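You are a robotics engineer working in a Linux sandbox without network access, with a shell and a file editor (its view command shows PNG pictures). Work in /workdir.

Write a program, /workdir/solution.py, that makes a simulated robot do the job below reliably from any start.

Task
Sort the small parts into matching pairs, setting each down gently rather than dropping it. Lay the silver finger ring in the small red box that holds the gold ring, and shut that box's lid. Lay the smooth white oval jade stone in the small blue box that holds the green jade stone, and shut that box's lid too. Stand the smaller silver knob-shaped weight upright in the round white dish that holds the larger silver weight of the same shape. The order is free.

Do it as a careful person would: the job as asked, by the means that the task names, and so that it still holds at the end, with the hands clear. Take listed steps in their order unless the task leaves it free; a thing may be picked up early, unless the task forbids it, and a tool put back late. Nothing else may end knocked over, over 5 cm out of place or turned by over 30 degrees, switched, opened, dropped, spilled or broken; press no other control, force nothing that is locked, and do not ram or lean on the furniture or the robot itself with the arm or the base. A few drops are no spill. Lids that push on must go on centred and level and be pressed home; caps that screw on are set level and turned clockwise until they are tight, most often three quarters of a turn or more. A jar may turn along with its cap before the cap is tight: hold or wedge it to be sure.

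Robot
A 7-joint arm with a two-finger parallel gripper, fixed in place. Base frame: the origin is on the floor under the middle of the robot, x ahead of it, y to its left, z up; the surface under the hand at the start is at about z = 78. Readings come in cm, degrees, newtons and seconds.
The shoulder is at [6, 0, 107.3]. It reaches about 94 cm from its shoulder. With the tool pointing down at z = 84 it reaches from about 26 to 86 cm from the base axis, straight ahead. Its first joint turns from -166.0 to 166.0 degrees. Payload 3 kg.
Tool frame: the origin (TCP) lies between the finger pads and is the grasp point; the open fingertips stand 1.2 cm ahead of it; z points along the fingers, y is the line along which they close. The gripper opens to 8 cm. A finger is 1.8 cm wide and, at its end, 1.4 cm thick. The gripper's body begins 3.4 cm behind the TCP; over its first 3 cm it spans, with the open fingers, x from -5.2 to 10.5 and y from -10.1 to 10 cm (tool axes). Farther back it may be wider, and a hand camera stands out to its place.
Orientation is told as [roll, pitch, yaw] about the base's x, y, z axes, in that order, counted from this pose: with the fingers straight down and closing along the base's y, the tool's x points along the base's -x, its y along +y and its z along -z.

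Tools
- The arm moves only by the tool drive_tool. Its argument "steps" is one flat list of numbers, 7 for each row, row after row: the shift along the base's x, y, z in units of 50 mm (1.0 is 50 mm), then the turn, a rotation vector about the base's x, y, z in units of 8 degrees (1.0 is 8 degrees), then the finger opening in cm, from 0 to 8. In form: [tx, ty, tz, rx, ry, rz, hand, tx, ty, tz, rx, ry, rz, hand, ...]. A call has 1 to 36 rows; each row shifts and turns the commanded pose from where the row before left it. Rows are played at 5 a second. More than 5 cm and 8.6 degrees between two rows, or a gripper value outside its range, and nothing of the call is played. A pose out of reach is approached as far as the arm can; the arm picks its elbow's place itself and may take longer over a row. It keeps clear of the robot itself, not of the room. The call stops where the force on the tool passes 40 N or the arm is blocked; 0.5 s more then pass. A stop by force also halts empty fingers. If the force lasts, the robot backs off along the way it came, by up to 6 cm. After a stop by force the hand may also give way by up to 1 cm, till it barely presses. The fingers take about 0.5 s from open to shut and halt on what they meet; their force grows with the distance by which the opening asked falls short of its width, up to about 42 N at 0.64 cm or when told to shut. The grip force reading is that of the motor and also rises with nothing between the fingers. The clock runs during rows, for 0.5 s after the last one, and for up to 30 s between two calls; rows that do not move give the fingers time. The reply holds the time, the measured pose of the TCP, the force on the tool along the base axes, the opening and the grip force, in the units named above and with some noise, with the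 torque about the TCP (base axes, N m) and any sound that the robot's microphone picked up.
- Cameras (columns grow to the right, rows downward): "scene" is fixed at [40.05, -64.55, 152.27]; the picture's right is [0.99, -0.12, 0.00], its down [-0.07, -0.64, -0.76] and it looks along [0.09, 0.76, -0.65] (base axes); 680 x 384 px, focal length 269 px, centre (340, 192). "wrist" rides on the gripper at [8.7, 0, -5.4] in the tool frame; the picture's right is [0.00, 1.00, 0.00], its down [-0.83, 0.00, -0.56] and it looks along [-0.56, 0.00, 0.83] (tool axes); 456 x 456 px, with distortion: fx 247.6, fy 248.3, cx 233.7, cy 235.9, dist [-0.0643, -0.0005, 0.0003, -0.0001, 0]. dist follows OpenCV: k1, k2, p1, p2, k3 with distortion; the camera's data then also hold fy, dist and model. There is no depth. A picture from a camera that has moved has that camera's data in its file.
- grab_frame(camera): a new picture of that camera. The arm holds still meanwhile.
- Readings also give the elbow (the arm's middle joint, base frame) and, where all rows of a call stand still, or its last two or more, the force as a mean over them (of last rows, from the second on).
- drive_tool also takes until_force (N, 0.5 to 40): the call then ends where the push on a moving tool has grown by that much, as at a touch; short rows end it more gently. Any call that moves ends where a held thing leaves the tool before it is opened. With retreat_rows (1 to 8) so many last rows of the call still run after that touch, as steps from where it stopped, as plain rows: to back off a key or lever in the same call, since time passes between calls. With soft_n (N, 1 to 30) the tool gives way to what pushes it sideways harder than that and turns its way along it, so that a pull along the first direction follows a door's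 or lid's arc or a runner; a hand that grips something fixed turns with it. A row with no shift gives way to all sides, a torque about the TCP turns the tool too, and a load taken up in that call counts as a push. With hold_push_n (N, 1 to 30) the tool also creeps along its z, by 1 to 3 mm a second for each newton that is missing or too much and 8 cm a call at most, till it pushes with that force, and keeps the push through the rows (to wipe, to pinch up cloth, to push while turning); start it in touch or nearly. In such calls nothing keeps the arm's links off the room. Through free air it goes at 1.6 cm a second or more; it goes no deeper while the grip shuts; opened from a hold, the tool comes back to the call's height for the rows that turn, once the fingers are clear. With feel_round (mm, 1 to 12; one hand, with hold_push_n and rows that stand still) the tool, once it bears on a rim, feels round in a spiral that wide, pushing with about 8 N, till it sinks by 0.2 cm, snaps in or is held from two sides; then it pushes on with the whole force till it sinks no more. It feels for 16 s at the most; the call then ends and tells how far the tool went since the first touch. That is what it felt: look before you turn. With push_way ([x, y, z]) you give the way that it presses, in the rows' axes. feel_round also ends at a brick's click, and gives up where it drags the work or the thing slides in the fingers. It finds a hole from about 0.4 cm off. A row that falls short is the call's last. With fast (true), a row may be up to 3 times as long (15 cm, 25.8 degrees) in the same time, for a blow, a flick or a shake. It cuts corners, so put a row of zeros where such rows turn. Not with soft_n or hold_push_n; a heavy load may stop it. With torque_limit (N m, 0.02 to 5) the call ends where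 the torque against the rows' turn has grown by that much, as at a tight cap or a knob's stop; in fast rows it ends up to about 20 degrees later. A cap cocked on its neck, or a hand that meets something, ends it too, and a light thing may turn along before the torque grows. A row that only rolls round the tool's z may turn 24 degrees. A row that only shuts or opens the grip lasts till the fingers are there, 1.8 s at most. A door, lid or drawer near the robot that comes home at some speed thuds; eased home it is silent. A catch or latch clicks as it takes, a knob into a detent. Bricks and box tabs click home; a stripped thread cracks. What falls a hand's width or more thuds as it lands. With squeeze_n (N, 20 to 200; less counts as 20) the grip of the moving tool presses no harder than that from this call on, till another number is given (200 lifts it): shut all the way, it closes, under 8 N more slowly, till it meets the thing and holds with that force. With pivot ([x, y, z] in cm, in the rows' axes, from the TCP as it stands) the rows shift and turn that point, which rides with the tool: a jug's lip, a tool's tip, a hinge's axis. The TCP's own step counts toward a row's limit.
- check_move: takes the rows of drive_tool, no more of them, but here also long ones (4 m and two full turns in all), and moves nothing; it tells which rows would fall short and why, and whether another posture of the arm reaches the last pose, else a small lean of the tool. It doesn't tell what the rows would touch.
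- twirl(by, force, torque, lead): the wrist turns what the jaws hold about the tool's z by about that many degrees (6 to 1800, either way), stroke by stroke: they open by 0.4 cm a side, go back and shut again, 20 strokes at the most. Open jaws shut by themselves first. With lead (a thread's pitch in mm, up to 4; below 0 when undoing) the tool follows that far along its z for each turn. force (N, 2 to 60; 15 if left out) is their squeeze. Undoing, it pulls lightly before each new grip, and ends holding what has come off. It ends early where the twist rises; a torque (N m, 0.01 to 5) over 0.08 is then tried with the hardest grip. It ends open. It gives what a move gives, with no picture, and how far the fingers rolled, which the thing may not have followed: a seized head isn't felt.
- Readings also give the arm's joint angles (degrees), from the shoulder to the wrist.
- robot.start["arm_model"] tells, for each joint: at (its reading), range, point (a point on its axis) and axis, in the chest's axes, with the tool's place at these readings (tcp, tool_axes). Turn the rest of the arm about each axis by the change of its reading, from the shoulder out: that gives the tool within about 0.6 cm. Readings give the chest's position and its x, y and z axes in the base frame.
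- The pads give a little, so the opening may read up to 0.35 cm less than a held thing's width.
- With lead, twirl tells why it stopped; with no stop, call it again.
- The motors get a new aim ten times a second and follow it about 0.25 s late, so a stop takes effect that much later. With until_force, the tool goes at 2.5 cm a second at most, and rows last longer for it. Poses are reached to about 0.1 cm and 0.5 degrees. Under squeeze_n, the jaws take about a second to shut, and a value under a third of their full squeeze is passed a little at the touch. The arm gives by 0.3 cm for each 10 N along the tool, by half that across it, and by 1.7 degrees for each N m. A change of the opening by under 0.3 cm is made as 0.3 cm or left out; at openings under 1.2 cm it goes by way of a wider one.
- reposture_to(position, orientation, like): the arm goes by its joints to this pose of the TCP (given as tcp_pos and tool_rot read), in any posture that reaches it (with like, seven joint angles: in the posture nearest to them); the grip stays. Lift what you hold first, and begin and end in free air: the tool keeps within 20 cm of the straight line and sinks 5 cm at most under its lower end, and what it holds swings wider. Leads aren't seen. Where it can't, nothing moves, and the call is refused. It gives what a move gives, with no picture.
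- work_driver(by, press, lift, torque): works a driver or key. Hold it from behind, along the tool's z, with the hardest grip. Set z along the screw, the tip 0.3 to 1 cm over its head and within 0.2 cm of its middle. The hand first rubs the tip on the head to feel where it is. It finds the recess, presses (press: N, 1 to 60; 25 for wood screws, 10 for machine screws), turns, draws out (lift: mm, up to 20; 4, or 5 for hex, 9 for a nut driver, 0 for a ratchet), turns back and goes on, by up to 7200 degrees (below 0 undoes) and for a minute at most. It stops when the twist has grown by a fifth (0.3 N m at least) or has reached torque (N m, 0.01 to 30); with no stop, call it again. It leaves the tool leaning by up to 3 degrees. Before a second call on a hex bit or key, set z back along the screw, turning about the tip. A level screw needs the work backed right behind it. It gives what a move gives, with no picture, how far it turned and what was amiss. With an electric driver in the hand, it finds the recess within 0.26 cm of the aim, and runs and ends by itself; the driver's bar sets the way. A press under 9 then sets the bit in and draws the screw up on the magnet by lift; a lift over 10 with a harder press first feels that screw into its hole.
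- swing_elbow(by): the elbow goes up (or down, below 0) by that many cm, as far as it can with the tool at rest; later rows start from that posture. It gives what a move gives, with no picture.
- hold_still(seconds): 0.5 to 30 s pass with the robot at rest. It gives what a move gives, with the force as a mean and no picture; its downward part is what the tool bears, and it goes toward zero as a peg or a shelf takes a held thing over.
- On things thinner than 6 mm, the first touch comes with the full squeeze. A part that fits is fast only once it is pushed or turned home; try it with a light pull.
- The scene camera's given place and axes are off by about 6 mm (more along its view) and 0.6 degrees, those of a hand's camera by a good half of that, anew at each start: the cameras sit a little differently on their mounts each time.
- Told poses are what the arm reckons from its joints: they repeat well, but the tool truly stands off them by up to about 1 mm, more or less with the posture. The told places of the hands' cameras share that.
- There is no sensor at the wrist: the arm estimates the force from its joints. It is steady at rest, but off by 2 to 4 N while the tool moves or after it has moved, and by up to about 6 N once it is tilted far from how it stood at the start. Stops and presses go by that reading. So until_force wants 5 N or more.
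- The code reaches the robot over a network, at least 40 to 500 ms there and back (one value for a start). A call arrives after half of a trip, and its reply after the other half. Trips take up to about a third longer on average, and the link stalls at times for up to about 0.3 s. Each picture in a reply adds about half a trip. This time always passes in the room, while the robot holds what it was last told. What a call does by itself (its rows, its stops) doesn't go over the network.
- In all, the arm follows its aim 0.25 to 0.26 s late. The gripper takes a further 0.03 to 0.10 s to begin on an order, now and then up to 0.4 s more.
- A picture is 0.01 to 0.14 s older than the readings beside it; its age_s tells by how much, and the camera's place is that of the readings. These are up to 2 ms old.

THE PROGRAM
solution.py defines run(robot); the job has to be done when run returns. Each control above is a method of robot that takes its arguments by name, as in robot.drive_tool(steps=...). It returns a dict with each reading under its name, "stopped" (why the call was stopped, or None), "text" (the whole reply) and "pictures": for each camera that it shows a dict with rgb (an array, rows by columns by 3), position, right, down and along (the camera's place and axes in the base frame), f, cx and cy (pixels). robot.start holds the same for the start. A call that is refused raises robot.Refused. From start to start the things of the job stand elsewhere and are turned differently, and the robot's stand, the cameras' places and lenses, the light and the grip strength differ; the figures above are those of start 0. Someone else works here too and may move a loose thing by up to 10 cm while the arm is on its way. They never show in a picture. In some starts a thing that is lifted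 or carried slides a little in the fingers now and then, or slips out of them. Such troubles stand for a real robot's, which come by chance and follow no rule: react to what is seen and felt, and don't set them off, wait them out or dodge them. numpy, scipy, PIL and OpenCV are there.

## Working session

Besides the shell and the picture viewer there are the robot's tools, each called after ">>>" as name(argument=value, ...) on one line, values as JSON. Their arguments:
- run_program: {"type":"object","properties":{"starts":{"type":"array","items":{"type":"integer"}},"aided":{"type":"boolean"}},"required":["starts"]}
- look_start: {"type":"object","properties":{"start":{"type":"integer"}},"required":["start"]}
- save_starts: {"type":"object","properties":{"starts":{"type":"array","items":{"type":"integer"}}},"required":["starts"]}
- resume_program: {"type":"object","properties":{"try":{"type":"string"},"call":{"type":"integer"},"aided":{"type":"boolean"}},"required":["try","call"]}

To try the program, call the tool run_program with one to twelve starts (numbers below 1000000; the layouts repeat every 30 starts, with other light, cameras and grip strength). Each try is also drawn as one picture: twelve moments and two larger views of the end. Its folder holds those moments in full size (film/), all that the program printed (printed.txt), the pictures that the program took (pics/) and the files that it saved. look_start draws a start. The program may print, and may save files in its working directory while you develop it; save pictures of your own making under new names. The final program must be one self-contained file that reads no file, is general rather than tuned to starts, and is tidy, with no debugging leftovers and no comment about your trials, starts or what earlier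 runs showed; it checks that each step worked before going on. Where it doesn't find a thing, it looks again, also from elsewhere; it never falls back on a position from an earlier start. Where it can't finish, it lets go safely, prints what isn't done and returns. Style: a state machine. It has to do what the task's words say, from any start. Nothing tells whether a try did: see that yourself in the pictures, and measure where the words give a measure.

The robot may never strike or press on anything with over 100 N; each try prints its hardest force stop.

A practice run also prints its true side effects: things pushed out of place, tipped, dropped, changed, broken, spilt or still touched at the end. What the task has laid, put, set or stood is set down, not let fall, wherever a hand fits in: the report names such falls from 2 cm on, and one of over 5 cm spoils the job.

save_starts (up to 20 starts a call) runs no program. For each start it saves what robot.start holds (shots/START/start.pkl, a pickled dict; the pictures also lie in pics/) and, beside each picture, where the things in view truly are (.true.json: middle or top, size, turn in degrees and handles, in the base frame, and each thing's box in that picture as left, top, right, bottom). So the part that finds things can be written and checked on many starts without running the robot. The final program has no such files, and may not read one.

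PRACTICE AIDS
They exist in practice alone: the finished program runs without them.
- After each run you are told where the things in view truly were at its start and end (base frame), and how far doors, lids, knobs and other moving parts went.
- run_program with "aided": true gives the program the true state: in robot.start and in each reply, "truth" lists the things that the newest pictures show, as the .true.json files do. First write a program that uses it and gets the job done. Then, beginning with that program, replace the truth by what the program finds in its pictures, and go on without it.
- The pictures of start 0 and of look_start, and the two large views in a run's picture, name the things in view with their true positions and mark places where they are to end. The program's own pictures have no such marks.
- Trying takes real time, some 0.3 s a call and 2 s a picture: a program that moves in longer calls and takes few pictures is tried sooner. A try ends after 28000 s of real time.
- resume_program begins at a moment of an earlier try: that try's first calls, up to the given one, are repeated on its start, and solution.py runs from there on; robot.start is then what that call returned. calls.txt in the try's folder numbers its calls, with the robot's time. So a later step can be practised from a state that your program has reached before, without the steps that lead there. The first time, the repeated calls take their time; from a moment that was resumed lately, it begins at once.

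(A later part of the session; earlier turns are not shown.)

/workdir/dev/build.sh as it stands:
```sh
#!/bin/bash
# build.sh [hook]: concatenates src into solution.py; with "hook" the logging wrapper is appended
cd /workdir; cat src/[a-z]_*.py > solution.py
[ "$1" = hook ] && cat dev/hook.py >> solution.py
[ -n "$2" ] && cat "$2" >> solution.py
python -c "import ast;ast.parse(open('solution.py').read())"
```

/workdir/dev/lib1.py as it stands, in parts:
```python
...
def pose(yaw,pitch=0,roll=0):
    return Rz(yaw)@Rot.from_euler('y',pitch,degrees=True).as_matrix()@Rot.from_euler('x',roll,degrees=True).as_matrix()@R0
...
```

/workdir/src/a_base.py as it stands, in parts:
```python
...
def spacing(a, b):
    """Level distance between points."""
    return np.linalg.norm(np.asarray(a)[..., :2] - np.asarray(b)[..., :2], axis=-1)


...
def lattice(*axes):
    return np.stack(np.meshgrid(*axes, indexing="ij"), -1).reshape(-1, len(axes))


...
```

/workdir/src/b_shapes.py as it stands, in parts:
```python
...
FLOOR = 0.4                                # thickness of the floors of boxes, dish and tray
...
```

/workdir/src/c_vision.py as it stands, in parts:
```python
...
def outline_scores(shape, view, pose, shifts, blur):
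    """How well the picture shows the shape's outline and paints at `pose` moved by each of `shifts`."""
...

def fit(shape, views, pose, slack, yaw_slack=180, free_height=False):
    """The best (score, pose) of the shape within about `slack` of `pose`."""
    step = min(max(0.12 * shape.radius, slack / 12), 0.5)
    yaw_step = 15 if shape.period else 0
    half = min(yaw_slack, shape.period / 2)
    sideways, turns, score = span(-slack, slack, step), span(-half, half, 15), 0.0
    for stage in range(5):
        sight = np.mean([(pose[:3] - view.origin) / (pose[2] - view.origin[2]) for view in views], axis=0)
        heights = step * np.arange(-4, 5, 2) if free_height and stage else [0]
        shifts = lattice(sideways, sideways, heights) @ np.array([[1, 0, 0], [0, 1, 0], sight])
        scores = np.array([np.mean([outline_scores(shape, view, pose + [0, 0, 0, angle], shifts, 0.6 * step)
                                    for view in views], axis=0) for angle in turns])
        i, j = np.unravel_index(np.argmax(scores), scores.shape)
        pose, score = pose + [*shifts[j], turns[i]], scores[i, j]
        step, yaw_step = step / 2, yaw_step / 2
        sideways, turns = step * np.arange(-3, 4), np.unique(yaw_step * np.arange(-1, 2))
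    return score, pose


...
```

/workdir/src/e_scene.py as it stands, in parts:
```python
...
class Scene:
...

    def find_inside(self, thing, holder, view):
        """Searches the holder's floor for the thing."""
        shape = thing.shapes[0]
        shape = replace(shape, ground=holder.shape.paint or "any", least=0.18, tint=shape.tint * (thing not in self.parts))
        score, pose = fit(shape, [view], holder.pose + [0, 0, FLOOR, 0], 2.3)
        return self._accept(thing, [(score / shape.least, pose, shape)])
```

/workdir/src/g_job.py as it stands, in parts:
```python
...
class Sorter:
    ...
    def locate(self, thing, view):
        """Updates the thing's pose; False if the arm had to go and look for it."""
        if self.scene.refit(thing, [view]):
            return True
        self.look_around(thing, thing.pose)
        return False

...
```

```bash
cd /workdir && cat src/g_job.py; cat dev/hook.py; cat dev/lg.sh
```

```text
# ---------------------------------------------------------------- the job

MAX_SETBACKS = 6      # for each pairing
PAD_GIVE = 0.3        # the opening reads this much less than a held stone's width
NEAR_BASE = 33        # the tool's distance from the shoulder while the bench is not yet known


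class Sorter:
    """The state machine. Each state is a method that returns the next state, or None at the end."""

    def __init__(self, robot):
        self.arm, self.scene = Arm(robot), Scene()
        self.job = None              # the pairing at hand
        self.grasp = None            # the tool pose at which the held part was taken

    def run(self):
        state = self.survey
        while state:
            try:
                state = state()
            except Setback as setback:
                print(f"{state.__name__}: {setback}")
                state = self.after_setback(state)

    def after_setback(self, state):
        if state == self.finish:
            return None
        if self.job is None:
            return self.finish
        self.job.setbacks += 1
        return self.recover if self.job.setbacks < MAX_SETBACKS + 3 else self.finish

    # ------------------------------------------------------------ states

    def survey(self):
        """Finds the bench, then looks it over from its edge and from above."""
        arm, scene = self.arm, self.scene
        bearing, views = azimuth(arm.pose), []
        arm.move(np.array([*raised(SHOULDER, arm.pose[2]) + NEAR_BASE * heading(bearing), *arm.pose[3:]]))
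        for offset in (-35, 0, 35):
            self.swing_to(np.clip(bearing, -65, 65) + offset)
            views.append(arm.look())
        scene.edge = bench_edge(views)
        self.swing_to(azimuth(self.edge_stations(-22)[0]))
        front = self.look_from(self.edge_stations(-22))
        calibrate(views + front, arm.mount)
        if not all([scene.find(holder, front) for holder in scene.holders]):
            front = self.look_from(self.edge_stations(-66)[::-1])
            for holder in scene.holders:
                scene.find(holder, front)
        scene.note_fixtures(front)
        above = self.look_from_above(23, 0)
        calibrate(views + front + above, arm.mount)
        self.take_stock(front + above)
        return self.choose

    def choose(self):
        """Takes up the pairing that is easiest now; shutting a lid often clears the way for another."""
        jobs = [job for job in self.scene.pairings if not job.done and job.setbacks < MAX_SETBACKS]
        if not jobs:
            return self.finish
        self.job = min(jobs, key=lambda job: (not job.inside, self.difficulty(job) + 4 * job.setbacks))
        if self.job.holder.pose is None or (self.job.part.pose is None and not self.job.inside):
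            return self.seek
        return self.shut if self.job.inside else self.pick

    def seek(self):
        """Looks the bench over again, from other places each time."""
        depth, yaw = ((16, 35), (28, -35), (10, 0))[self.job.setbacks % 3]
        self.take_stock(self.look_from_above(depth, yaw))
        for thing in (self.job.holder, self.job.part):
            if thing.pose is None:
                raise Setback(f"the {thing.name} is not to be seen")
        return self.choose

    def pick(self):
        arm, part = self.arm, self.job.part
        plan = self.approach(part, lambda: self.plan_pick(self.job))
        if part.shape.grip_level > 1:
            if arm.feel(plan.pose):
                raise Setback(f"the fingers met something beside the {part.name}")
        else:
            self.touch_down(plan.pose, part)
        arm.grip(0)
        if not part.shape.widths[0] < arm.width < part.shape.widths[1]:
            arm.grip(plan.opening)
            raise Setback(f"the jaws did not close on the {part.name}")
        self.grasp = arm.pose
        arm.load, part.pose = held_points(part, arm.pose, arm.width), None
        arm.rise(CRUISE)
        self.check_load()
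        return self.place

    def place(self):
        arm, job = self.arm, self.job
        plan = self.approach(job.holder, lambda: self.plan_place(job, arm.load, round(self.grasp[4])))
        touched = arm.feel(plan.pose - [0, 0, 0 if job.has_lid else 0.7, 0, 0], pace=0.25)
        self.check_load()
        if touched and arm.pose[2] > plan.pose[2] + 1.0:
            raise Setback(f"the {job.part.name} met something above the {job.holder.name}")
        self.let_go()
        return self.verify

    def verify(self):
        """Looks into the holder for the part."""
        job, used = self.job, []
        for _ in range(3):
            view = self.look_at(job.holder.pose, used)
            if self.locate(job.holder, view) and self.scene.find_inside(job.part, job.holder, view):
                job.inside = True
                return self.choose
        raise Setback(f"the {job.part.name} is not in the {job.holder.name}")

    def shut(self):
        """Pushes the lid over from behind and presses it until the catch clicks."""
        arm, box = self.arm, self.job.holder
        self.job.part.pose = self.job.mate.pose = None
        plan = self.approach(box, lambda: self.planner().lid_push(box))
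        path, clicks = lid_path(box, plan.pose), arm.clicks
        if arm.feel(path[0], pace=0.5):
            raise Setback(f"the fingers met something behind the {box.name}")
        arm.feel(*path[1:], force=10, pace=0.5)
        for force in (14, 22, 30):
            if arm.clicks == clicks and spacing(arm.pose, path[-1]) < 1:
                arm.feel(raised(path[-1], path[-1][2] - 2), force=force, pace=0.1)
        latched = arm.clicks > clicks
        arm.rise(CRUISE)
        arm.grip(8)
        if not self.scene.refit(box, [self.look_at(box.pose, [])], box.shapes):
            self.look_around(box, box.pose)
        if box.shape.tilt > 0 or not latched:
            raise Setback(f"the lid of the {box.name} is not home")
        self.job.shut = True
        return self.choose

    def recover(self):
        """Gets clear after a setback and works out what has become of the part."""
        arm, job = self.arm, self.job
        lost_at = arm.pose if arm.load is not None and arm.width < job.part.shape.widths[0] else None
        arm.rise(CRUISE)
        if lost_at is not None:
            arm.load = None
            if job.holder.pose is not None and spacing(lost_at, job.holder.pose) < 6:
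                return self.verify
            self.look_around(job.part, lost_at)
        elif arm.load is not None:
            return self.place if job.setbacks % 2 and job.holder.pose is not None else self.put_back
        return self.choose

    def put_back(self):
        """Sets the held part down where it was taken."""
        self.travel(raised(self.grasp, CRUISE))
        self.arm.feel(self.grasp - [0, 0, 0.2, 0, 0], pace=0.5)
        self.let_go()
        self.look_around(self.job.part, self.grasp)
        return self.choose

    def finish(self):
        for job in self.scene.pairings:
            if not job.inside:
                print(f"Not done: the {job.part.name} is not in the {job.holder.name}.")
            if job.has_lid and not job.shut:
                print(f"Not done: the {job.holder.name} is not shut.")
        if self.arm.load is not None:
            self.arm.feel(raised(self.arm.pose, TABLE))
            self.let_go()
        self.arm.rise(CRUISE + 4)

    # ------------------------------------------------------------ looking

    def station(self, along, depth, yaw, lean):
        edge = self.scene.edge
        return tool_pose(placed([along, depth, 21], edge), edge[3] + 90 + yaw, lean)

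    def swing_to(self, bearing):
        """Goes round the robot's own base, where the room is sure to be free."""
        for yaw in span(azimuth(self.arm.pose), bearing, 36)[1:]:
            self.arm.reposture(tool_pose(raised(SHOULDER, TABLE + 34) + NEAR_BASE * heading(yaw), yaw, 5))

    def edge_stations(self, first):
        """A row of places over the bench's front edge, where nothing stands."""
        depth = max(0, NEAR_BASE - spacing(self.scene.edge, SHOULDER))
        stations = [self.station(along, depth, 0, 10) for along in np.arange(first, 70.0)]
        return [pose for pose in stations if abs(azimuth(pose)) < 113 and wrist_reach(pose)[0] < 66][::11]

    def look_from(self, stations):
        views = []
        for pose in stations:
            self.arm.reposture(pose)
            views.append(self.arm.look())
        return views

    def look_from_above(self, depth, yaw):
        """Pictures from a row of places over the stretch of bench that the holders stand on."""
        known = [self.scene.on_bench(holder.pose)[0] for holder in self.scene.holders if holder.pose is not None]
        if not known:
            raise Setback("neither the boxes nor the dish are to be seen")
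        self.arm.grip(8)
        views, planner = [], self.planner()
        for index, along in enumerate(span(max(known) + 4, min(known), 11)):
            options = [self.station(along, depth - back, yaw + 25 * (-1) ** index, -15) for back in (0, 5, 10, 15)]
            options = [pose for pose in options if planner.hand_cost(pose[None])[0] < 2]
            if options:
                self.travel(options[0])
                views.append(self.arm.look())
        return views

    def take_stock(self, views):
        """Searches the pictures for whatever is still missing, and takes a close look at each likely part."""
        scene = self.scene
        for job in scene.pairings:
            if job.holder.pose is None:
                scene.find(job.holder, views, shapes=job.holder.shapes[:2])
            if job.holder.pose is not None and not job.inside:
                scene.find_inside(job.mate, job.holder, min(views, key=lambda v: spacing(v.origin, job.holder.pose)))
        for part in [job.part for job in scene.pairings if not job.inside and job.part.pose is None]:
            tried = []
            for merit, pose, _ in scene.sightings(part, views, part.shapes):
                if merit < 0.45 or len(tried) == 4 or part.pose is not None:
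                    break
                if all(spacing(pose, other) > 5 for other in tried) and self.planner().vantage(pose, []).cost < 20:
                    tried.append(pose)
                    scene.find(part, [self.look_at(pose, [])], near=pose, shapes=part.shapes)

    def look_at(self, point, used):
        plan = self.planner().vantage(point[:3], used)
        if plan.pose is None:
            raise Setback("there is no place to look from")
        if self.arm.load is None:
            self.arm.rise(CRUISE)
            self.arm.grip(8)
        self.travel(plan.pose)
        view = self.arm.look()
        used.append(view.origin)
        return view

    def look_around(self, thing, point, used=()):
        """Searches for the thing near the point, from several sides."""
        thing.pose, used = None, list(used)
        for shapes in (None, None, thing.shapes):
            if self.scene.find(thing, [self.look_at(point, used)], point, shapes):
                return
        raise Setback(f"the {thing.name} is gone")

    def locate(self, thing, view):
        """Updates the thing's pose; False if the arm had to go and look for it."""
        if self.scene.refit(thing, [view]):
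            return True
        self.look_around(thing, thing.pose)
        return False

    # ------------------------------------------------------------ planning and moving

    def planner(self):
        return Planner(self.scene.points(), self.arm.pose)

    def difficulty(self, job):
        if job.inside or job.holder.pose is None or job.part.pose is None:
            return 0 if job.inside else 1000
        return min(self.plan_pick(job).cost, 500)

    def plan_pick(self, job):
        """The grasp that is best together with the set-down that follows from it."""
        planner, best, easiest = self.planner(), Plan(np.inf, None), np.inf
        for grasp in sorted(planner.grasp(job.part, lean) for lean in LEANS):
            if grasp.pose is not None and (best.pose is None or grasp.cost + easiest - 1 < best.cost):
                after = self.plan_place(job, held_points(job.part, grasp.pose), round(grasp.pose[4]), planner).cost
                easiest = min(easiest, after)
                best = min(best, Plan(grasp.cost + after, grasp.pose, grasp.opening))
        return best

    def plan_place(self, job, load, lean, planner=None):
        """A flat part may be let go of a little tilted; the weight keeps the lean it was taken with."""
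        planner = planner or self.planner()
        plans = []
        for other in {lean, 0} if job.has_lid else {lean}:
            plans.append(planner.release(job.holder, load, other, level=not job.has_lid))
            plans[-1].cost += 0.1 * abs(other - lean)
        return min(plans)

    def travel(self, goal):
        if self.arm.pose[2] < CRUISE - 0.5:
            self.arm.rise(CRUISE)
        self.arm.cruise(*self.planner().route(goal))

    def hover(self, thing, plan):
        if plan.pose is None:
            raise Setback(f"there is no room for the hand at the {thing.name}")
        self.travel(raised(plan.pose, CRUISE))

    def approach(self, thing, make_plan):
        """Brings the tool to just above the planned pose, making sure on the way that the thing has not moved."""
        arm, doubted = self.arm, None
        for _ in range(6):
            self.hover(thing, make_plan())
            view = arm.look()
            if not self.locate(thing, view):
                continue
            if arm.load is not None:
                self.scene.find_inside(self.job.mate, thing, view)
            plan = make_plan()
            self.hover(thing, plan)
            if arm.load is None:
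                arm.grip(plan.opening)
            arm.move(raised(plan.pose, min(plan.pose[2] + CLOSE_LOOK, CRUISE)), pace=1.5)
            if self.scene.still_there(thing, arm.look()) or (doubted is not None and spacing(doubted, thing.pose) < 0.4):
                return plan
            doubted = thing.pose
        raise Setback(f"the {thing.name} does not hold still")

    def touch_down(self, goal, part):
        """Feels for the ground beside a flat part and stops just above it."""
        arm = self.arm
        arm.move(raised(goal, goal[2] + 1.8), pace=1.0)
        arm.feel(raised(goal, goal[2] - 0.8), pace=0.15)
        ground = arm.pose[2] - tip_depth(goal[4])
        if ground > max(part.pose[2], TABLE + FLOOR) + 0.3:
            raise Setback(f"the fingers met something beside the {part.name}")
        part.pose[2] = ground
        arm.move(raised(goal, arm.pose[2] + TIP_GAP))

    def check_load(self):
        if self.arm.width < self.job.part.shape.widths[0]:
            raise Setback(f"the {self.job.part.name} has slipped out")

    def let_go(self):
        self.arm.grip(self.arm.width + 0.7)
        self.arm.load = None
        self.arm.rise(CRUISE)


def held_points(part, tool, opening=0.0):
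    """The part's points in the tool frame; an oval stone turns toward the jaws' line as far as their opening tells."""
    skew = wrapped(2 * (part.pose[3] - tool[3])) / 2 if part.shape.period == 180 else 0
    options = [(placed(part.shape.surface, part.pose - [0, 0, 0, turned]) - tool[:3]) @ tool_axes(*tool[3:])
               for turned in span(0, skew, 4)]
    points = min(options, key=lambda points: abs(np.ptp(points[:, 1]) - PAD_GIVE - opening))
    return points - [0, (points[:, 1].min() + points[:, 1].max()) / 2, 0]


def run(robot):
    Sorter(robot).run()


# ---- development hook: logging only
import pickle as _pickle, time as _time, traceback as _tb
_L = dict(views=[], lines=[], truth={}, state='', finds=[], extra=[])
_NAMES = {'red box': 'red', 'blue box': 'blue', 'white dish': 'dish', 'silver ring': 'ring', 'small weight': 'weight',
          'white jade': 'jade', 'green jade': 'green', 'gold ring': 'gold', 'large weight': 'big', 'tray': 'tray'}


_KEYS = 't,tcp_pos,tool_rot,contact_force,moment,gripper_width,gripper_force,joint angles,elbow,chest position,chest axes'.split(',')


def _r(x, n=2):
    return np.round(np.array(x, float), n).tolist()


def _say(*a):
    _L['lines'].append(' '.join(str(x) for x in a))


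def _truth(reply):
    T, o = reply.get('truth') or [], _L['truth']
    rings = []
    for t in T:
        n = t['name']
        if 'centre' not in t:
            continue
        c = np.array(t['centre'], float); y = t.get('yaw', 0); f = t.get('foot_top_z', [0])[0]
        if n == 'ring':
            rings.append(np.array([*(c + 0.25 * heading(y + 90))[:2], f, y]))
        if n == 'jade stone':
            o['jade' if t['size'][0] > 3.1 else 'green'] = np.array([*c[:2], f, y])
        if n == 'test weight':
            o['weight' if max(t['size']) < 3.5 else 'big'] = np.array([*c[:2], f, 0])
        if n == 'sorting tray':
            o['tray'] = np.array([*c[:2], f, y])
        if n == 'desiccant dish':
            o['dish'] = np.array([*c[:2], f, 0])
        if n == 'stone box':
            for col in ('red', 'blue'):
                if any(l['name'] == col + ' box lid' and spacing(l['pivot'], c) < 3.9 for l in T):
                    o[col] = np.array([*c[:2], f, y])
    for p in rings:
        gold = 'red' in o and spacing(p, placed([-1.15, 0.05, 0], o['red'])) < 0.9 and p[2] < 78.6
        o['gold' if gold or ('red' not in o and p[2] > 78.3) else 'ring'] = p


def _install():
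    call, look, accept, init = Arm._call, Arm.look, Scene._accept, Sorter.__init__

    def _call(self, control, **kw):
        call(self, control, **kw)
        r = self.reading
        _truth(r)
        _L['n'] = _L.get('n', 0) + 1
        _say(f"   #{_L['n']} t{r['t']:.0f}", getattr(control, '__name__', '?')[:5], len(kw.get('steps', [])) // 7, kw.get('until_force', ''), _r(r['tcp_pos']), _r(r['tool_rot'], 1),
             'F', _r(r['contact_force'], 1), 'w', r['gripper_width'], r['gripper_force'], 'q3', r['joint angles'][2], 'q7', r['joint angles'][6],
             (r['stopped'] or '')[:60], [l for l in r['text'].split('\n') if l.split(':')[0] not in _KEYS and not l.startswith(('joints allow', 'mean force', 'stopped in', 'out of reach, approached as far as the arm can: row 1'))] or '')

    def _look(self):
        r = self.robot.grab_frame(camera='wrist')
        _truth(r)
        _L['n'] = _L.get('n', 0) + 1
        p = r['pictures']['wrist']
        _L['views'].append(dict(state=_L['state'], pic=p, width=self.width, load=self.load, truth=dict(_L['truth']), raw=r.get('truth'), pose=self.pose.copy(), mount=self.mount))
        _say(f"   #{_L['n']} look", len(_L['views']) - 1)
        return View(p, self.width, self.mount, self.load)

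    def _accept(self, thing, finds):
        ok = accept(self, thing, finds)
        tp = _L['truth'].get(_NAMES[thing.name])
        top = sorted(finds, key=lambda f: -f[0])
        others = [f for f in top[1:] if spacing(f[1], top[0][1]) > 1.5 or f[2].tilt != top[0][2].tilt]
        err = ''
        if top and tp is not None:
            e = top[0][1] - tp
            e[3] = (e[3] + top[0][2].period / 2) % top[0][2].period - top[0][2].period / 2 if top[0][2].period else 0
            err = _r(e)
        _say('  find', thing.name, 'OK' if ok else 'NO', *([round(float(top[0][0] * top[0][2].least), 2), 'tilt', top[0][2].tilt, _r(top[0][1])] if top else []),
             'next', round(float(others[0][0] * others[0][2].least), 2) if others else '-', 'err', err)
        return ok

    def _init(self, robot):
        _truth(robot.start)
        init(self, robot)
        _L['sorter'] = self

    Arm._call, Arm.look, Scene._accept, Sorter.__init__ = _call, _look, _accept, _init

    def wrap(name):
        f = getattr(Sorter, name)

        @functools.wraps(f)
        def g(self):
            _L['state'] = name
            _say('==', name, self.job.part.name if self.job else '', 'cpu', round(_time.process_time() - _L['t0']))
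            try:
                return f(self)
            except Setback as e:
                _say('!! SETBACK', name, e)
                raise
        setattr(Sorter, name, g)

    for name in [n for n in 'survey choose seek pick place verify shut recover put_back finish review'.split() if hasattr(Sorter, n)]:
        wrap(name)

    still = Scene.still_there

    def _still(self, thing, view):
        ok = still(self, thing, view)
        score, pose = fit(thing.shape, [view], thing.pose, 1.0, 0)
        _say('  still', thing.name, ok, round(float(score), 2), _r(pose - thing.pose)[:2])
        return ok
    Scene.still_there = _still
    approach = Sorter.approach

    def _approach(self, thing, make_plan):
        def logged():
            plan = make_plan()
            _say('  plan', round(float(plan.cost), 2), None if plan.pose is None else _r(plan.pose), plan.opening)
            return plan
        return approach(self, thing, logged)
    Sorter.approach = _approach


def run(robot):
    _L['t0'] = _time.process_time()
    _install()
    try:
        Sorter(robot).run()
    except Exception:
        _say(_tb.format_exc())
        print(_tb.format_exc()[-600:])
    s = _L.pop('sorter')
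    open('log.txt', 'w').write('\n'.join(_L['lines']))
    _pickle.dump(dict(views=_L['views'], edge=s.scene.edge, fixtures=s.scene.fixtures.astype(np.float32)), open('log.pkl', 'wb'))
#!/bin/bash
# compact view of a log: lg.sh run [from] [to]; hides plain moves
grep -v -e ' look ' /workdir/runs/$1/log.txt | awk '!/^   #/ || /call [0-9]+ [0-9]+ \[/ || /\[.[a-z]+[: ]/ || /stop/' | sed 's/, /,/g; s/  */ /g; s/ q3.*q7 [-0-9.]*//; s/: the force on the tool changed by as muc.*asked\?//; s/ tilt 0//;s/next - //;s/,0.0,0.0\]/]/' | cut -c1-190 | sed -n "${2:-1},${3:-400}p"
```

```bash
cd /workdir; ls runs; nproc; free -g
```

```text
002_start1
004_start1
005_start1
006_start1
007_start1
008_start0
009_start1
009_start12
009_start14
009_start17
009_start19
009_start21
010_start19
011_start3
012_start3
013_start3
014_start3
015_start3
016_start3
017_start3
2
               total        used        free      shared  buff/cache   available
Mem:               3           0           3           0           0           3
Swap:              0           0           0
```

```bash
cd /workdir && python - <<'E'
import re
p='src/c_vision.py'; s=open(p).read()
s=s.replace('''def fit(shape, views, pose, slack, yaw_slack=180, free_height=False):
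    """The best (score, pose) of the shape within about `slack` of `pose`."""''','''def fit(shape, views, pose, slack, yaw_slack=180, taken=None):
    """The best (score, pose) of the shape within about `slack` of `pose`, and off the place that is `taken`."""''')
s=s.replace('''    for stage in range(5):
        sight = np.mean([(pose[:3] - view.origin) / (pose[2] - view.origin[2]) for view in views], axis=0)
        heights = step * np.arange(-4, 5, 2) if free_height and stage else [0]
        shifts = lattice(sideways, sideways, heights) @ np.array([[1, 0, 0], [0, 1, 0], sight])
        scores = np.array([np.mean([outline_scores(shape, view, pose + [0, 0, 0, angle], shifts, 0.6 * step)
                                    for view in views], axis=0) for angle in turns])
''','''    for _ in range(5):
        shifts = lattice(sideways, sideways, [0])
        scores = np.array([np.mean([outline_scores(shape, view, pose + [0, 0, 0, angle], shifts, 0.6 * step)
                                    for view in views], axis=0) for angle in turns])
        if taken is not None:
            scores[:, spacing(pose[:3] + shifts, taken) < 2 * shape.radius] = -1
''')
open(p,'w').write(s)
p='src/e_scene.py'; s=open(p).read()
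s=s.replace('''    def find_inside(self, thing, holder, view):
        """Searches the holder's floor for the thing."""''','''    def find_inside(self, thing, holder, view, taken=None):
        """Searches the holder's floor for the thing."""''')
s=s.replace("holder.pose + [0, 0, FLOOR, 0], 2.3)","holder.pose + [0, 0, FLOOR, 0], 2.3, taken=taken)")
open(p,'w').write(s)
p='src/g_job.py'; s=open(p).read()
s=s.replace('''            if self.locate(job.holder, view) and self.scene.find_inside(job.part, job.holder, view):
''','''            lookalike = None if job.has_lid else job.mate.pose
            if self.locate(job.holder, view) and self.scene.find_inside(job.part, job.holder, view, lookalike):
''')
open(p,'w').write(s)
E
grep -n free_height -r src dev/*.py | head; dev/build.sh hook
```

```text
(no output)
```

>>> run_program(starts=[0,17,12], aided=true)

```text
start 0: the program ran to its end; ended at 302 s after 127 calls; force stops 0; side effects: none; picture: runs/018_start0/film.png
truly, at the start (base frame, cm): ring middle [35.4, 52.1, 78.4], turned -166.0 degrees; stone box middle [20.8, 65.8, 79.3], turned 60.0 degrees; red box lid middle [16.2, 68.5, 84.5], turned to 105.0 degrees (shut 0.0, open 105.0); jade stone middle [30.4, 81.3, 78.9], turned 148.0 degrees; stone box middle [47.0, 59.0, 79.3], turned 0.0 degrees; blue box lid middle [47.0, 64.3, 84.5], turned to 105.0 degrees (shut 0.0, open 105.0); test weight middle [57.8, 61.2, 79.6], turned -152.0 degrees; gel dish top [65.0, 59.0, 78.4], turned 0.0 degrees; focus knob middle [-9.8, 68.5, 97.7], turned to -0.8 degrees (shut -90.0, open 180.0); microscope head middle [-11.1, 75.2, 112.2], slid to -0.0 (shut -0.6, open 1.2); microscope lamp switch middle [-2.8, 64.4, 81.5], turned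 to -12.0 degrees (shut -12.0, open 12.0); gem microscope middle [-8.7, 80.5, 91.1], turned 0.0 degrees; ring middle [20.4, 64.7, 78.8], turned 60.0 degrees; test ticket middle [22.0, 78.5, 78.0], turned 3.0 degrees; paper cup middle [5.7, 93.8, 81.5], turned 0.0 degrees
truly, at the end (base frame, cm): stone box middle [20.6, 66.0, 79.3], turned 60.0 degrees; red box lid middle [21.1, 65.7, 81.4], turned to -0.0 degrees (shut 0.0, open 105.0); jade stone middle [29.1, 82.5, 78.9], turned 151.0 degrees; stone box middle [47.0, 59.0, 79.3], turned 0.0 degrees; blue box lid middle [47.0, 64.3, 84.5], turned to 105.0 degrees (shut 0.0, open 105.0); citrine stone middle [35.7, 80.9, 79.0], turned -165.0 degrees; amethyst stone middle [36.5, 76.1, 79.1], turned 7.0 degrees; sorting tray middle [39.0, 78.6, 78.6], turned 0.0 degrees; test ticket middle [22.0, 78.5, 78.0], turned 3.0 degrees; quartz stone middle [42.4, 80.8, 79.0], turned -118.0 degrees; sapphire stone middle [47.6, 81.4, 78.9], turned -71.0 degrees; crumpled tissue middle [46.7, 89.1, 78.8]; tare button middle [47.5, 96.5, 82.4], slid to -0.0 (shut 0.0, open 0.2); balance cover middle [42.0, 107.9, 88.5], turned to -0.0 degrees (shut 0.0, open 105.0); balance middle [42.0, 105.0, 81.4], turned 0.0 degrees; paper cup middle [5.7, 93.8, 81.5], turned 0.0 degrees
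truly, parts that move: red box lid turns from 0 (shut) to 105 (open) degrees: 105 at the start, -0 to 105 on the way, -0 at the end; blue box lid turns from 0 (shut) to 105 (open) degrees: 105 at the start, 105 to 105 on the way, 105 at the end; focus knob turns from -90 (shut) to 180 (open) degrees: -0.8 at the start, -0.8 to -0.8 on the way, -0.8 at the end; microscope head slides from -6 (shut) to 12 (open) mm: -0 at the start, -0 to -0 on the way, -0 at the end; microscope lamp switch turns from -12 (shut) to 12 (open) degrees: -12 at the start, -12 to -12 on the way, -12 at the end; right gas strut turns from -40 (shut) to 25 (open) degrees: -0 at the start, -0 to -0 on the way, -0 at the end; cabinet plus button slides from 0 (shut) to 2 (open) mm: -0 at the start, -0 to -0 on the way, -0 at the end; cabinet minus button slides from 0 (shut) to 2 (open) mm: -0 at the start, -0 to -0 on the way, -0 at the end
pick: the arm fell short of its goal
pick: the arm fell short of its goal
pick: the jaws did not close on the white jade
pick: there is no room for the hand at the white jade
pick: there is no room for the hand at the small weight
pick: there is no room for the hand at the small weight
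pick: there is no room for the hand at the small weight
pick: there is no room for the hand at the small weight
pick: there is no room for the hand at the white jade
pick: there is no room for the hand at the small weight
pick: there is no room for the hand at the white jade
pick: there is no room for the hand at the small weight
Not done: the white jade is not in the blue box.
Not done: the blue box is not shut.
Not done: the small weight is not in the white dish.

start 17: the program ran to its end; ended at 432 s after 199 calls; force stops 0; side effects: none; picture: runs/018_start17/film.png
truly, at the start (base frame, cm): ring middle [34.8, 61.3, 78.4], turned 10.0 degrees; stone box middle [2.3, 44.8, 79.3], turned -160.0 degrees; red box lid middle [4.1, 39.8, 84.5], turned to 105.0 degrees (shut 0.0, open 105.0); jade stone middle [20.4, 76.3, 78.9], turned 148.0 degrees; stone box middle [37.0, 54.0, 79.3], turned 0.0 degrees; blue box lid middle [37.0, 59.3, 84.5], turned to 105.0 degrees (shut 0.0, open 105.0); test weight middle [45.8, 49.5, 79.6], turned 1.0 degrees; gel dish top [55.0, 54.0, 78.4], turned 0.0 degrees; ring middle [3.4, 45.4, 78.8], turned -160.0 degrees; zoom knob middle [-14.9, 65.9, 111.9], turned to 0.0 degrees (shut 0.0, open 180.0); microscope lamp switch middle [-12.8, 59.4, 81.5], turned to -12.0 degrees (shut -12.0, open 12.0); focus knob middle [-19.8, 63.5, 97.7], turned to -0.8 degrees (shut -90.0, open 180.0); test ticket middle [12.0, 73.5, 78.0], turned 3.0 degrees; jade stone middle [36.0, 54.0, 78.9], turned 0.0 degrees; amethyst stone middle [26.5, 70.9, 79.1], turned 7.0 degrees; microscope head middle [-21.1, 70.2, 112.2], slid to -0.0 (shut -0.6, open 1.2)
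truly, at the end (base frame, cm): stone box middle [2.3, 44.8, 79.3], turned -160.0 degrees; red box lid middle [2.1, 45.3, 81.4], turned to 0.0 degrees (shut 0.0, open 105.0); stone box middle [37.0, 54.1, 79.3], turned 0.0 degrees; blue box lid middle [37.0, 53.6, 81.4], turned to -0.0 degrees (shut 0.0, open 105.0); test weight middle [56.2, 54.3, 80.0], turned -155.0 degrees; gel dish top [55.0, 54.0, 78.4], turned 0.0 degrees; microscope lamp switch middle [-12.8, 59.4, 81.5], turned to -12.0 degrees (shut -12.0, open 12.0); focus knob middle [-19.8, 63.5, 97.7], turned to -0.8 degrees (shut -90.0, open 180.0); zoom knob middle [-14.9, 65.9, 111.9], turned to 0.0 degrees (shut 0.0, open 180.0); test ticket middle [12.0, 73.5, 78.0], turned 3.0 degrees; gem microscope middle [-18.7, 75.5, 91.1], turned 0.0 degrees; microscope head middle [-21.1, 70.2, 112.2], slid to -0.0 (shut -0.6, open 1.2); amethyst stone middle [26.5, 71.0, 79.1], turned 7.0 degrees
truly, parts that move: red box lid turns from 0 (shut) to 105 (open) degrees: 105 at the start, 0 to 105 on the way, 0 at the end; blue box lid turns from 0 (shut) to 105 (open) degrees: 105 at the start, -0 to 105 on the way, -0 at the end; zoom knob turns from 0 (shut) to 180 (open) degrees: 0 at the start, 0 to 0 on the way, 0 at the end; microscope lamp switch turns from -12 (shut) to 12 (open) degrees: -12 at the start, -12 to -12 on the way, -12 at the end; focus knob turns from -90 (shut) to 180 (open) degrees: -0.8 at the start, -0.8 to -0.8 on the way, -0.8 at the end; microscope head slides from -6 (shut) to 12 (open) mm: -0 at the start, -0 to -0 on the way, -0 at the end; diamond tester power button slides from 0 (shut) to 2 (open) mm: -0 at the start, -0 to -0 on the way, -0 at the end
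pick: the fingers met something beside the white jade

start 12: the program ran to its end; ended at 269 s after 114 calls; force stops 0; side effects: none; picture: runs/018_start12/film.png
truly, at the start (base frame, cm): ring middle [60.2, 23.3, 78.4], turned -133.0 degrees; stone box middle [36.9, 39.7, 79.3], turned -174.0 degrees; red box lid middle [37.5, 34.5, 84.5], turned to 105.0 degrees (shut 0.0, open 105.0); jade stone middle [68.4, 39.6, 78.9], turned 103.0 degrees; stone box middle [64.3, 12.0, 79.3], turned -45.0 degrees; blue box lid middle [68.1, 15.8, 84.5], turned to 105.0 degrees (shut 0.0, open 105.0); test weight middle [57.4, 16.8, 79.6], turned 9.0 degrees; gel dish top [77.1, -0.7, 78.4], turned -45.0 degrees; focus knob middle [30.9, 58.9, 97.7], turned to -0.8 degrees (shut -90.0, open 180.0); microscope head middle [34.7, 64.5, 112.2], slid to -0.0 (shut -0.6, open 1.2); microscope lamp switch middle [33.0, 51.1, 81.5], turned to -12.0 degrees (shut -12.0, open 12.0); ring middle [38.1, 40.1, 78.8], turned -174.0 degrees; gem microscope middle [40.2, 66.7, 91.1], turned -45.0 degrees; test ticket middle [60.5, 43.5, 78.0], turned -42.0 degrees
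truly, at the end (base frame, cm): ring middle [60.2, 23.3, 78.4], turned -133.0 degrees; stone box middle [36.9, 39.7, 79.3], turned -174.0 degrees; red box lid middle [37.5, 34.5, 84.5], turned to 105.0 degrees (shut 0.0, open 105.0); stone box middle [64.4, 12.1, 79.3], turned -45.0 degrees; blue box lid middle [64.1, 11.7, 81.4], turned to -0.0 degrees (shut 0.0, open 105.0); test weight middle [77.6, -1.9, 80.0], turned 121.0 degrees; gel dish top [77.1, -0.7, 78.4], turned -45.0 degrees; turquoise stone middle [77.2, 23.4, 78.8], turned 56.0 degrees; ruby stone middle [72.1, 27.7, 79.0], turned 9.0 degrees; reference mirror middle [81.3, 17.7, 79.0], turned -45.0 degrees; amethyst stone middle [68.9, 31.4, 79.1], turned -38.0 degrees; test weight middle [76.0, 0.4, 80.4], turned -45.0 degrees; sorting tray middle [72.5, 31.5, 78.6], turned -45.0 degrees; quartz stone middle [76.4, 30.6, 79.0], turned -163.0 degrees; sapphire stone middle [80.5, 27.4, 78.9], turned -116.0 degrees; diamond tester power button middle [87.3, 12.4, 80.1], slid to -0.0 (shut 0.0, open 0.2)
truly, parts that move: red box lid turns from 0 (shut) to 105 (open) degrees: 105 at the start, 105 to 105 on the way, 105 at the end; blue box lid turns from 0 (shut) to 105 (open) degrees: 105 at the start, -0 to 105 on the way, -0 at the end; focus knob turns from -90 (shut) to 180 (open) degrees: -0.8 at the start, -0.8 to -0.8 on the way, -0.8 at the end; microscope head slides from -6 (shut) to 12 (open) mm: -0 at the start, -0 to -0 on the way, -0 at the end; microscope lamp switch turns from -12 (shut) to 12 (open) degrees: -12 at the start, -12 to -12 on the way, -12 at the end; cabinet plus button slides from 0 (shut) to 2 (open) mm: -0 at the start, -0 to -0 on the way, -0 at the end; cabinet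 minus button slides from 0 (shut) to 2 (open) mm: -0 at the start, -0 to -0 on the way, -0 at the end; cabinet drying button slides from 0 (shut) to 2 (open) mm: -0 at the start, -0 to -0 on the way, -0 at the end
pick: there is no room for the hand at the silver ring
pick: there is no room for the hand at the silver ring
pick: there is no room for the hand at the silver ring
pick: there is no room for the hand at the silver ring
pick: there is no room for the hand at the silver ring
pick: there is no room for the hand at the silver ring
Not done: the silver ring is not in the red box.
Not done: the red box is not shut.
```

```bash
cd /workdir && dev/lg.sh 018_start0 | head -120
```

```text
== survey cpu 0
 find blue box OK 0.51 tilt 105 [47.06,59.03,78.0,0.0] next 0.2 err [0.06,0.03]
 find red box OK 0.49 tilt 105 [20.99,65.84,78.0,60.94] next 0.06 err [0.19,0.04,0.0,0.94]
 find white dish OK 0.52 [65.06,58.92,78.0,0.0] next 0.25 err [0.06,-0.08]
 find green jade OK 0.87 [46.17,58.87,78.4,-4.69] err [0.17,-0.13,0.0,-4.69]
 find gold ring OK 0.32 [20.24,64.76,78.4,55.31] err [0.06,-0.06,0.0,-4.69]
 find large weight OK 0.31 [63.58,58.94,78.4,0.0] err [0.08,-0.06]
 find white jade OK 0.83 [30.49,81.36,78.2,-30.0] next 0.29 err [0.09,0.06,-0.2,2.0]
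 find tray OK 0.4 [39.07,78.52,78.0,0.0] next 0.22 err [0.07,0.02]
 find white jade OK 0.79 [30.5,81.39,78.4,-30.0] err [0.1,0.09,0.0,2.0]
 find silver ring OK 0.47 [35.57,51.88,78.2,-165.94] next 0.06 err [0.1,0.02,0.2,0.06]
 find silver ring OK 0.48 [35.56,51.85,78.0,-165.0] err [0.1,-0.01,0.0,1.0]
 find small weight OK 0.35 [57.9,61.22,78.2,0.0] next 0.03 err [0.1,0.02,0.2,0.0]
 find small weight OK 0.35 [57.88,61.19,78.0,0.0] err [0.08,-0.01]
== choose cpu 41
== pick silver ring cpu 46
 plan 7.77 [35.58,51.76,79.4,105.0,5.0] 4.0
 find silver ring OK 0.42 [35.55,51.9,78.0,-165.0] err [0.09,0.04,0.0,1.0]
 plan 7.04 [35.58,51.82,79.4,105.0,5.0] 4.0
 still silver ring True 0.5 [-0.01,0.03]
 #58 t132 call 18 6 [35.6,51.81,79.33] [0.2,-5.1,105.0] F [1.2,-0.3,0.9] w 4.0 0.1 stopped in row 16: the force on the tool changed by as much 
== place silver ring cpu 50
 plan 6.78 [22.75,65.03,80.54,150.94,5.0] 0.0
 find red box OK 0.47 tilt 105 [20.81,65.84,78.0,60.0] err [0.01,0.04]
 find gold ring OK 0.32 [20.24,64.77,78.4,61.88] err [0.05,-0.05,0.0,1.88]
 plan 7.29 [22.36,64.95,80.74,150.0,5.0] 0.0
 still red box True 0.29 [-0.0,0.0]
 #68 t150 call 20 6 [22.35,64.95,80.67] [-0.1,-4.9,150.0] F [-0.7,0.4,1.0] w 2.15 20.5 
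== verify silver ring cpu 52
 find red box OK 0.62 tilt 105 [20.84,65.78,78.0,60.0] err [0.04,-0.02]
 find silver ring OK 0.35 [22.36,65.09,78.4,-120.94] err [0.05,0.01,0.1,0.06]
== choose silver ring cpu 52
== shut silver ring cpu 55
 plan 0.0 [13.44,70.05,87.9,150.0,0.0] 0.0
 find red box OK 0.53 tilt 105 [20.81,65.78,78.0,60.0] err [0.01,-0.02]
 plan 0.3 [13.41,70.05,87.9,150.0,0.0] 0.0
 still red box True 0.54 [-0.0,0.0]
 #82 t174 call 10 6 [13.42,70.02,87.88] [0.0,-0.1,149.9] F [0.8,0.0,0.2] w 0.0 32.3 
 #83 t182 call 36 10 [21.55,65.36,84.91] [0.0,-0.1,149.9] F [-0.4,1.6,0.9] w 0.0 32.6 
 #84 t184 call 6 10 [22.03,65.06,83.52] [-0.1,-0.1,149.9] F [0.5,3.0,-0.5] w 0.0 32.1 
 #85 t187 call 21 14 [21.98,65.12,82.89] [-0.1,0.0,150.4] F [-0.3,1.2,0.2] w 0.0 32.6 stopped in row 15: the force on the tool changed by as much ['heard: click']
 find red box OK 0.8 [20.72,65.92,78.0,60.0] next 0.16 err [0.12,-0.08]
== choose silver ring cpu 56
== pick white jade cpu 59
 plan 17.99 [30.64,81.15,80.02,300.0,-30.0] 3.0
 find white jade OK 0.73 [30.43,81.4,78.4,-32.81] err [0.03,0.1,0.0,-0.81]
 plan 17.89 [30.71,80.86,80.02,297.19,-30.0] 3.0
 #96 t212 call 6 [30.49,80.65,86.37] [0.2,29.7,-64.1] F [-0.7,-0.1,0.5] w 3.17 0.0 ['out of reach,approached as far as the arm can: row 6 (row 6: joint 2,7 at its end (1 is at the shoulder);
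!! SETBACK pick the arm fell short of its goal
== recover white jade cpu 62
== choose white jade cpu 62
== pick white jade cpu 65
 plan 17.88 [30.71,80.86,80.02,297.19,-30.0] 3.0
 find white jade OK 0.71 [30.43,81.4,78.4,-32.81] err [0.03,0.1,0.0,-0.81]
 plan 18.57 [30.68,81.22,80.02,297.19,-30.0] 3.0
!! SETBACK pick the arm fell short of its goal
== recover white jade cpu 67
== choose white jade cpu 67
== pick white jade cpu 70
 plan 18.57 [30.68,81.22,80.02,297.19,-30.0] 3.0
 find white jade OK 0.7 [30.31,81.44,78.4,-24.38] err [-0.09,0.14,0.0,7.62]
 plan 20.06 [30.67,80.94,80.02,-54.38,-30.0] 3.0
 still white jade True 0.75 [0.14,-0.07]
 #117 t258 call 18 6 [30.76,81.04,79.93] [0.6,30.3,-54.2] F [-0.2,1.5,0.6] w 3.17 0.1 stopped in row 18: the force on the tool changed by as much 
!! SETBACK pick the jaws did not close on the white jade
== recover white jade cpu 73
== choose white jade cpu 73
== pick white jade cpu 76
 plan 19.88 [30.67,80.94,80.06,-54.38,-30.0] 3.0
 find white jade OK 0.76 [28.88,82.7,78.44,-30.94] err [-0.22,0.2,0.04,-1.94]
 plan inf None 0.0
!! SETBACK pick there is no room for the hand at the white jade
== recover white jade cpu 77
== choose white jade cpu 77
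== pick small weight cpu 79
 plan inf None 0.0
!! SETBACK pick there is no room for the hand at the small weight
== recover small weight cpu 81
== choose small weight cpu 81
== pick small weight cpu 83
 plan inf None 0.0
!! SETBACK pick there is no room for the hand at the small weight
== recover small weight cpu 84
== choose small weight cpu 84
== pick small weight cpu 86
 plan inf None 0.0
!! SETBACK pick there is no room for the hand at the small weight
== recover small weight cpu 88
== choose small weight cpu 88
== pick small weight cpu 90
 plan inf None 0.0
!! SETBACK pick there is no room for the hand at the small weight
== recover small weight cpu 92
== choose small weight cpu 92
== pick white jade cpu 94
 plan inf None 0.0
!! SETBACK pick there is no room for the hand at the white jade
== recover white jade cpu 94
== choose white jade cpu 94
== pick small weight cpu 97
 plan inf None 0.0
!! SETBACK pick there is no room for the hand at the small weight
== recover small weight cpu 98
== choose small weight cpu 98
== pick white jade cpu 101
 plan inf None 0.0
!! SETBACK pick there is no room for the hand at the white jade
== recover white jade cpu 101
== choose white jade cpu 101
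== pick small weight cpu 103
 plan inf None 0.0
!! SETBACK pick there is no room for the hand at the small weight
== recover small weight cpu 105
== choose small weight cpu 105
== finish small weight cpu 105
```

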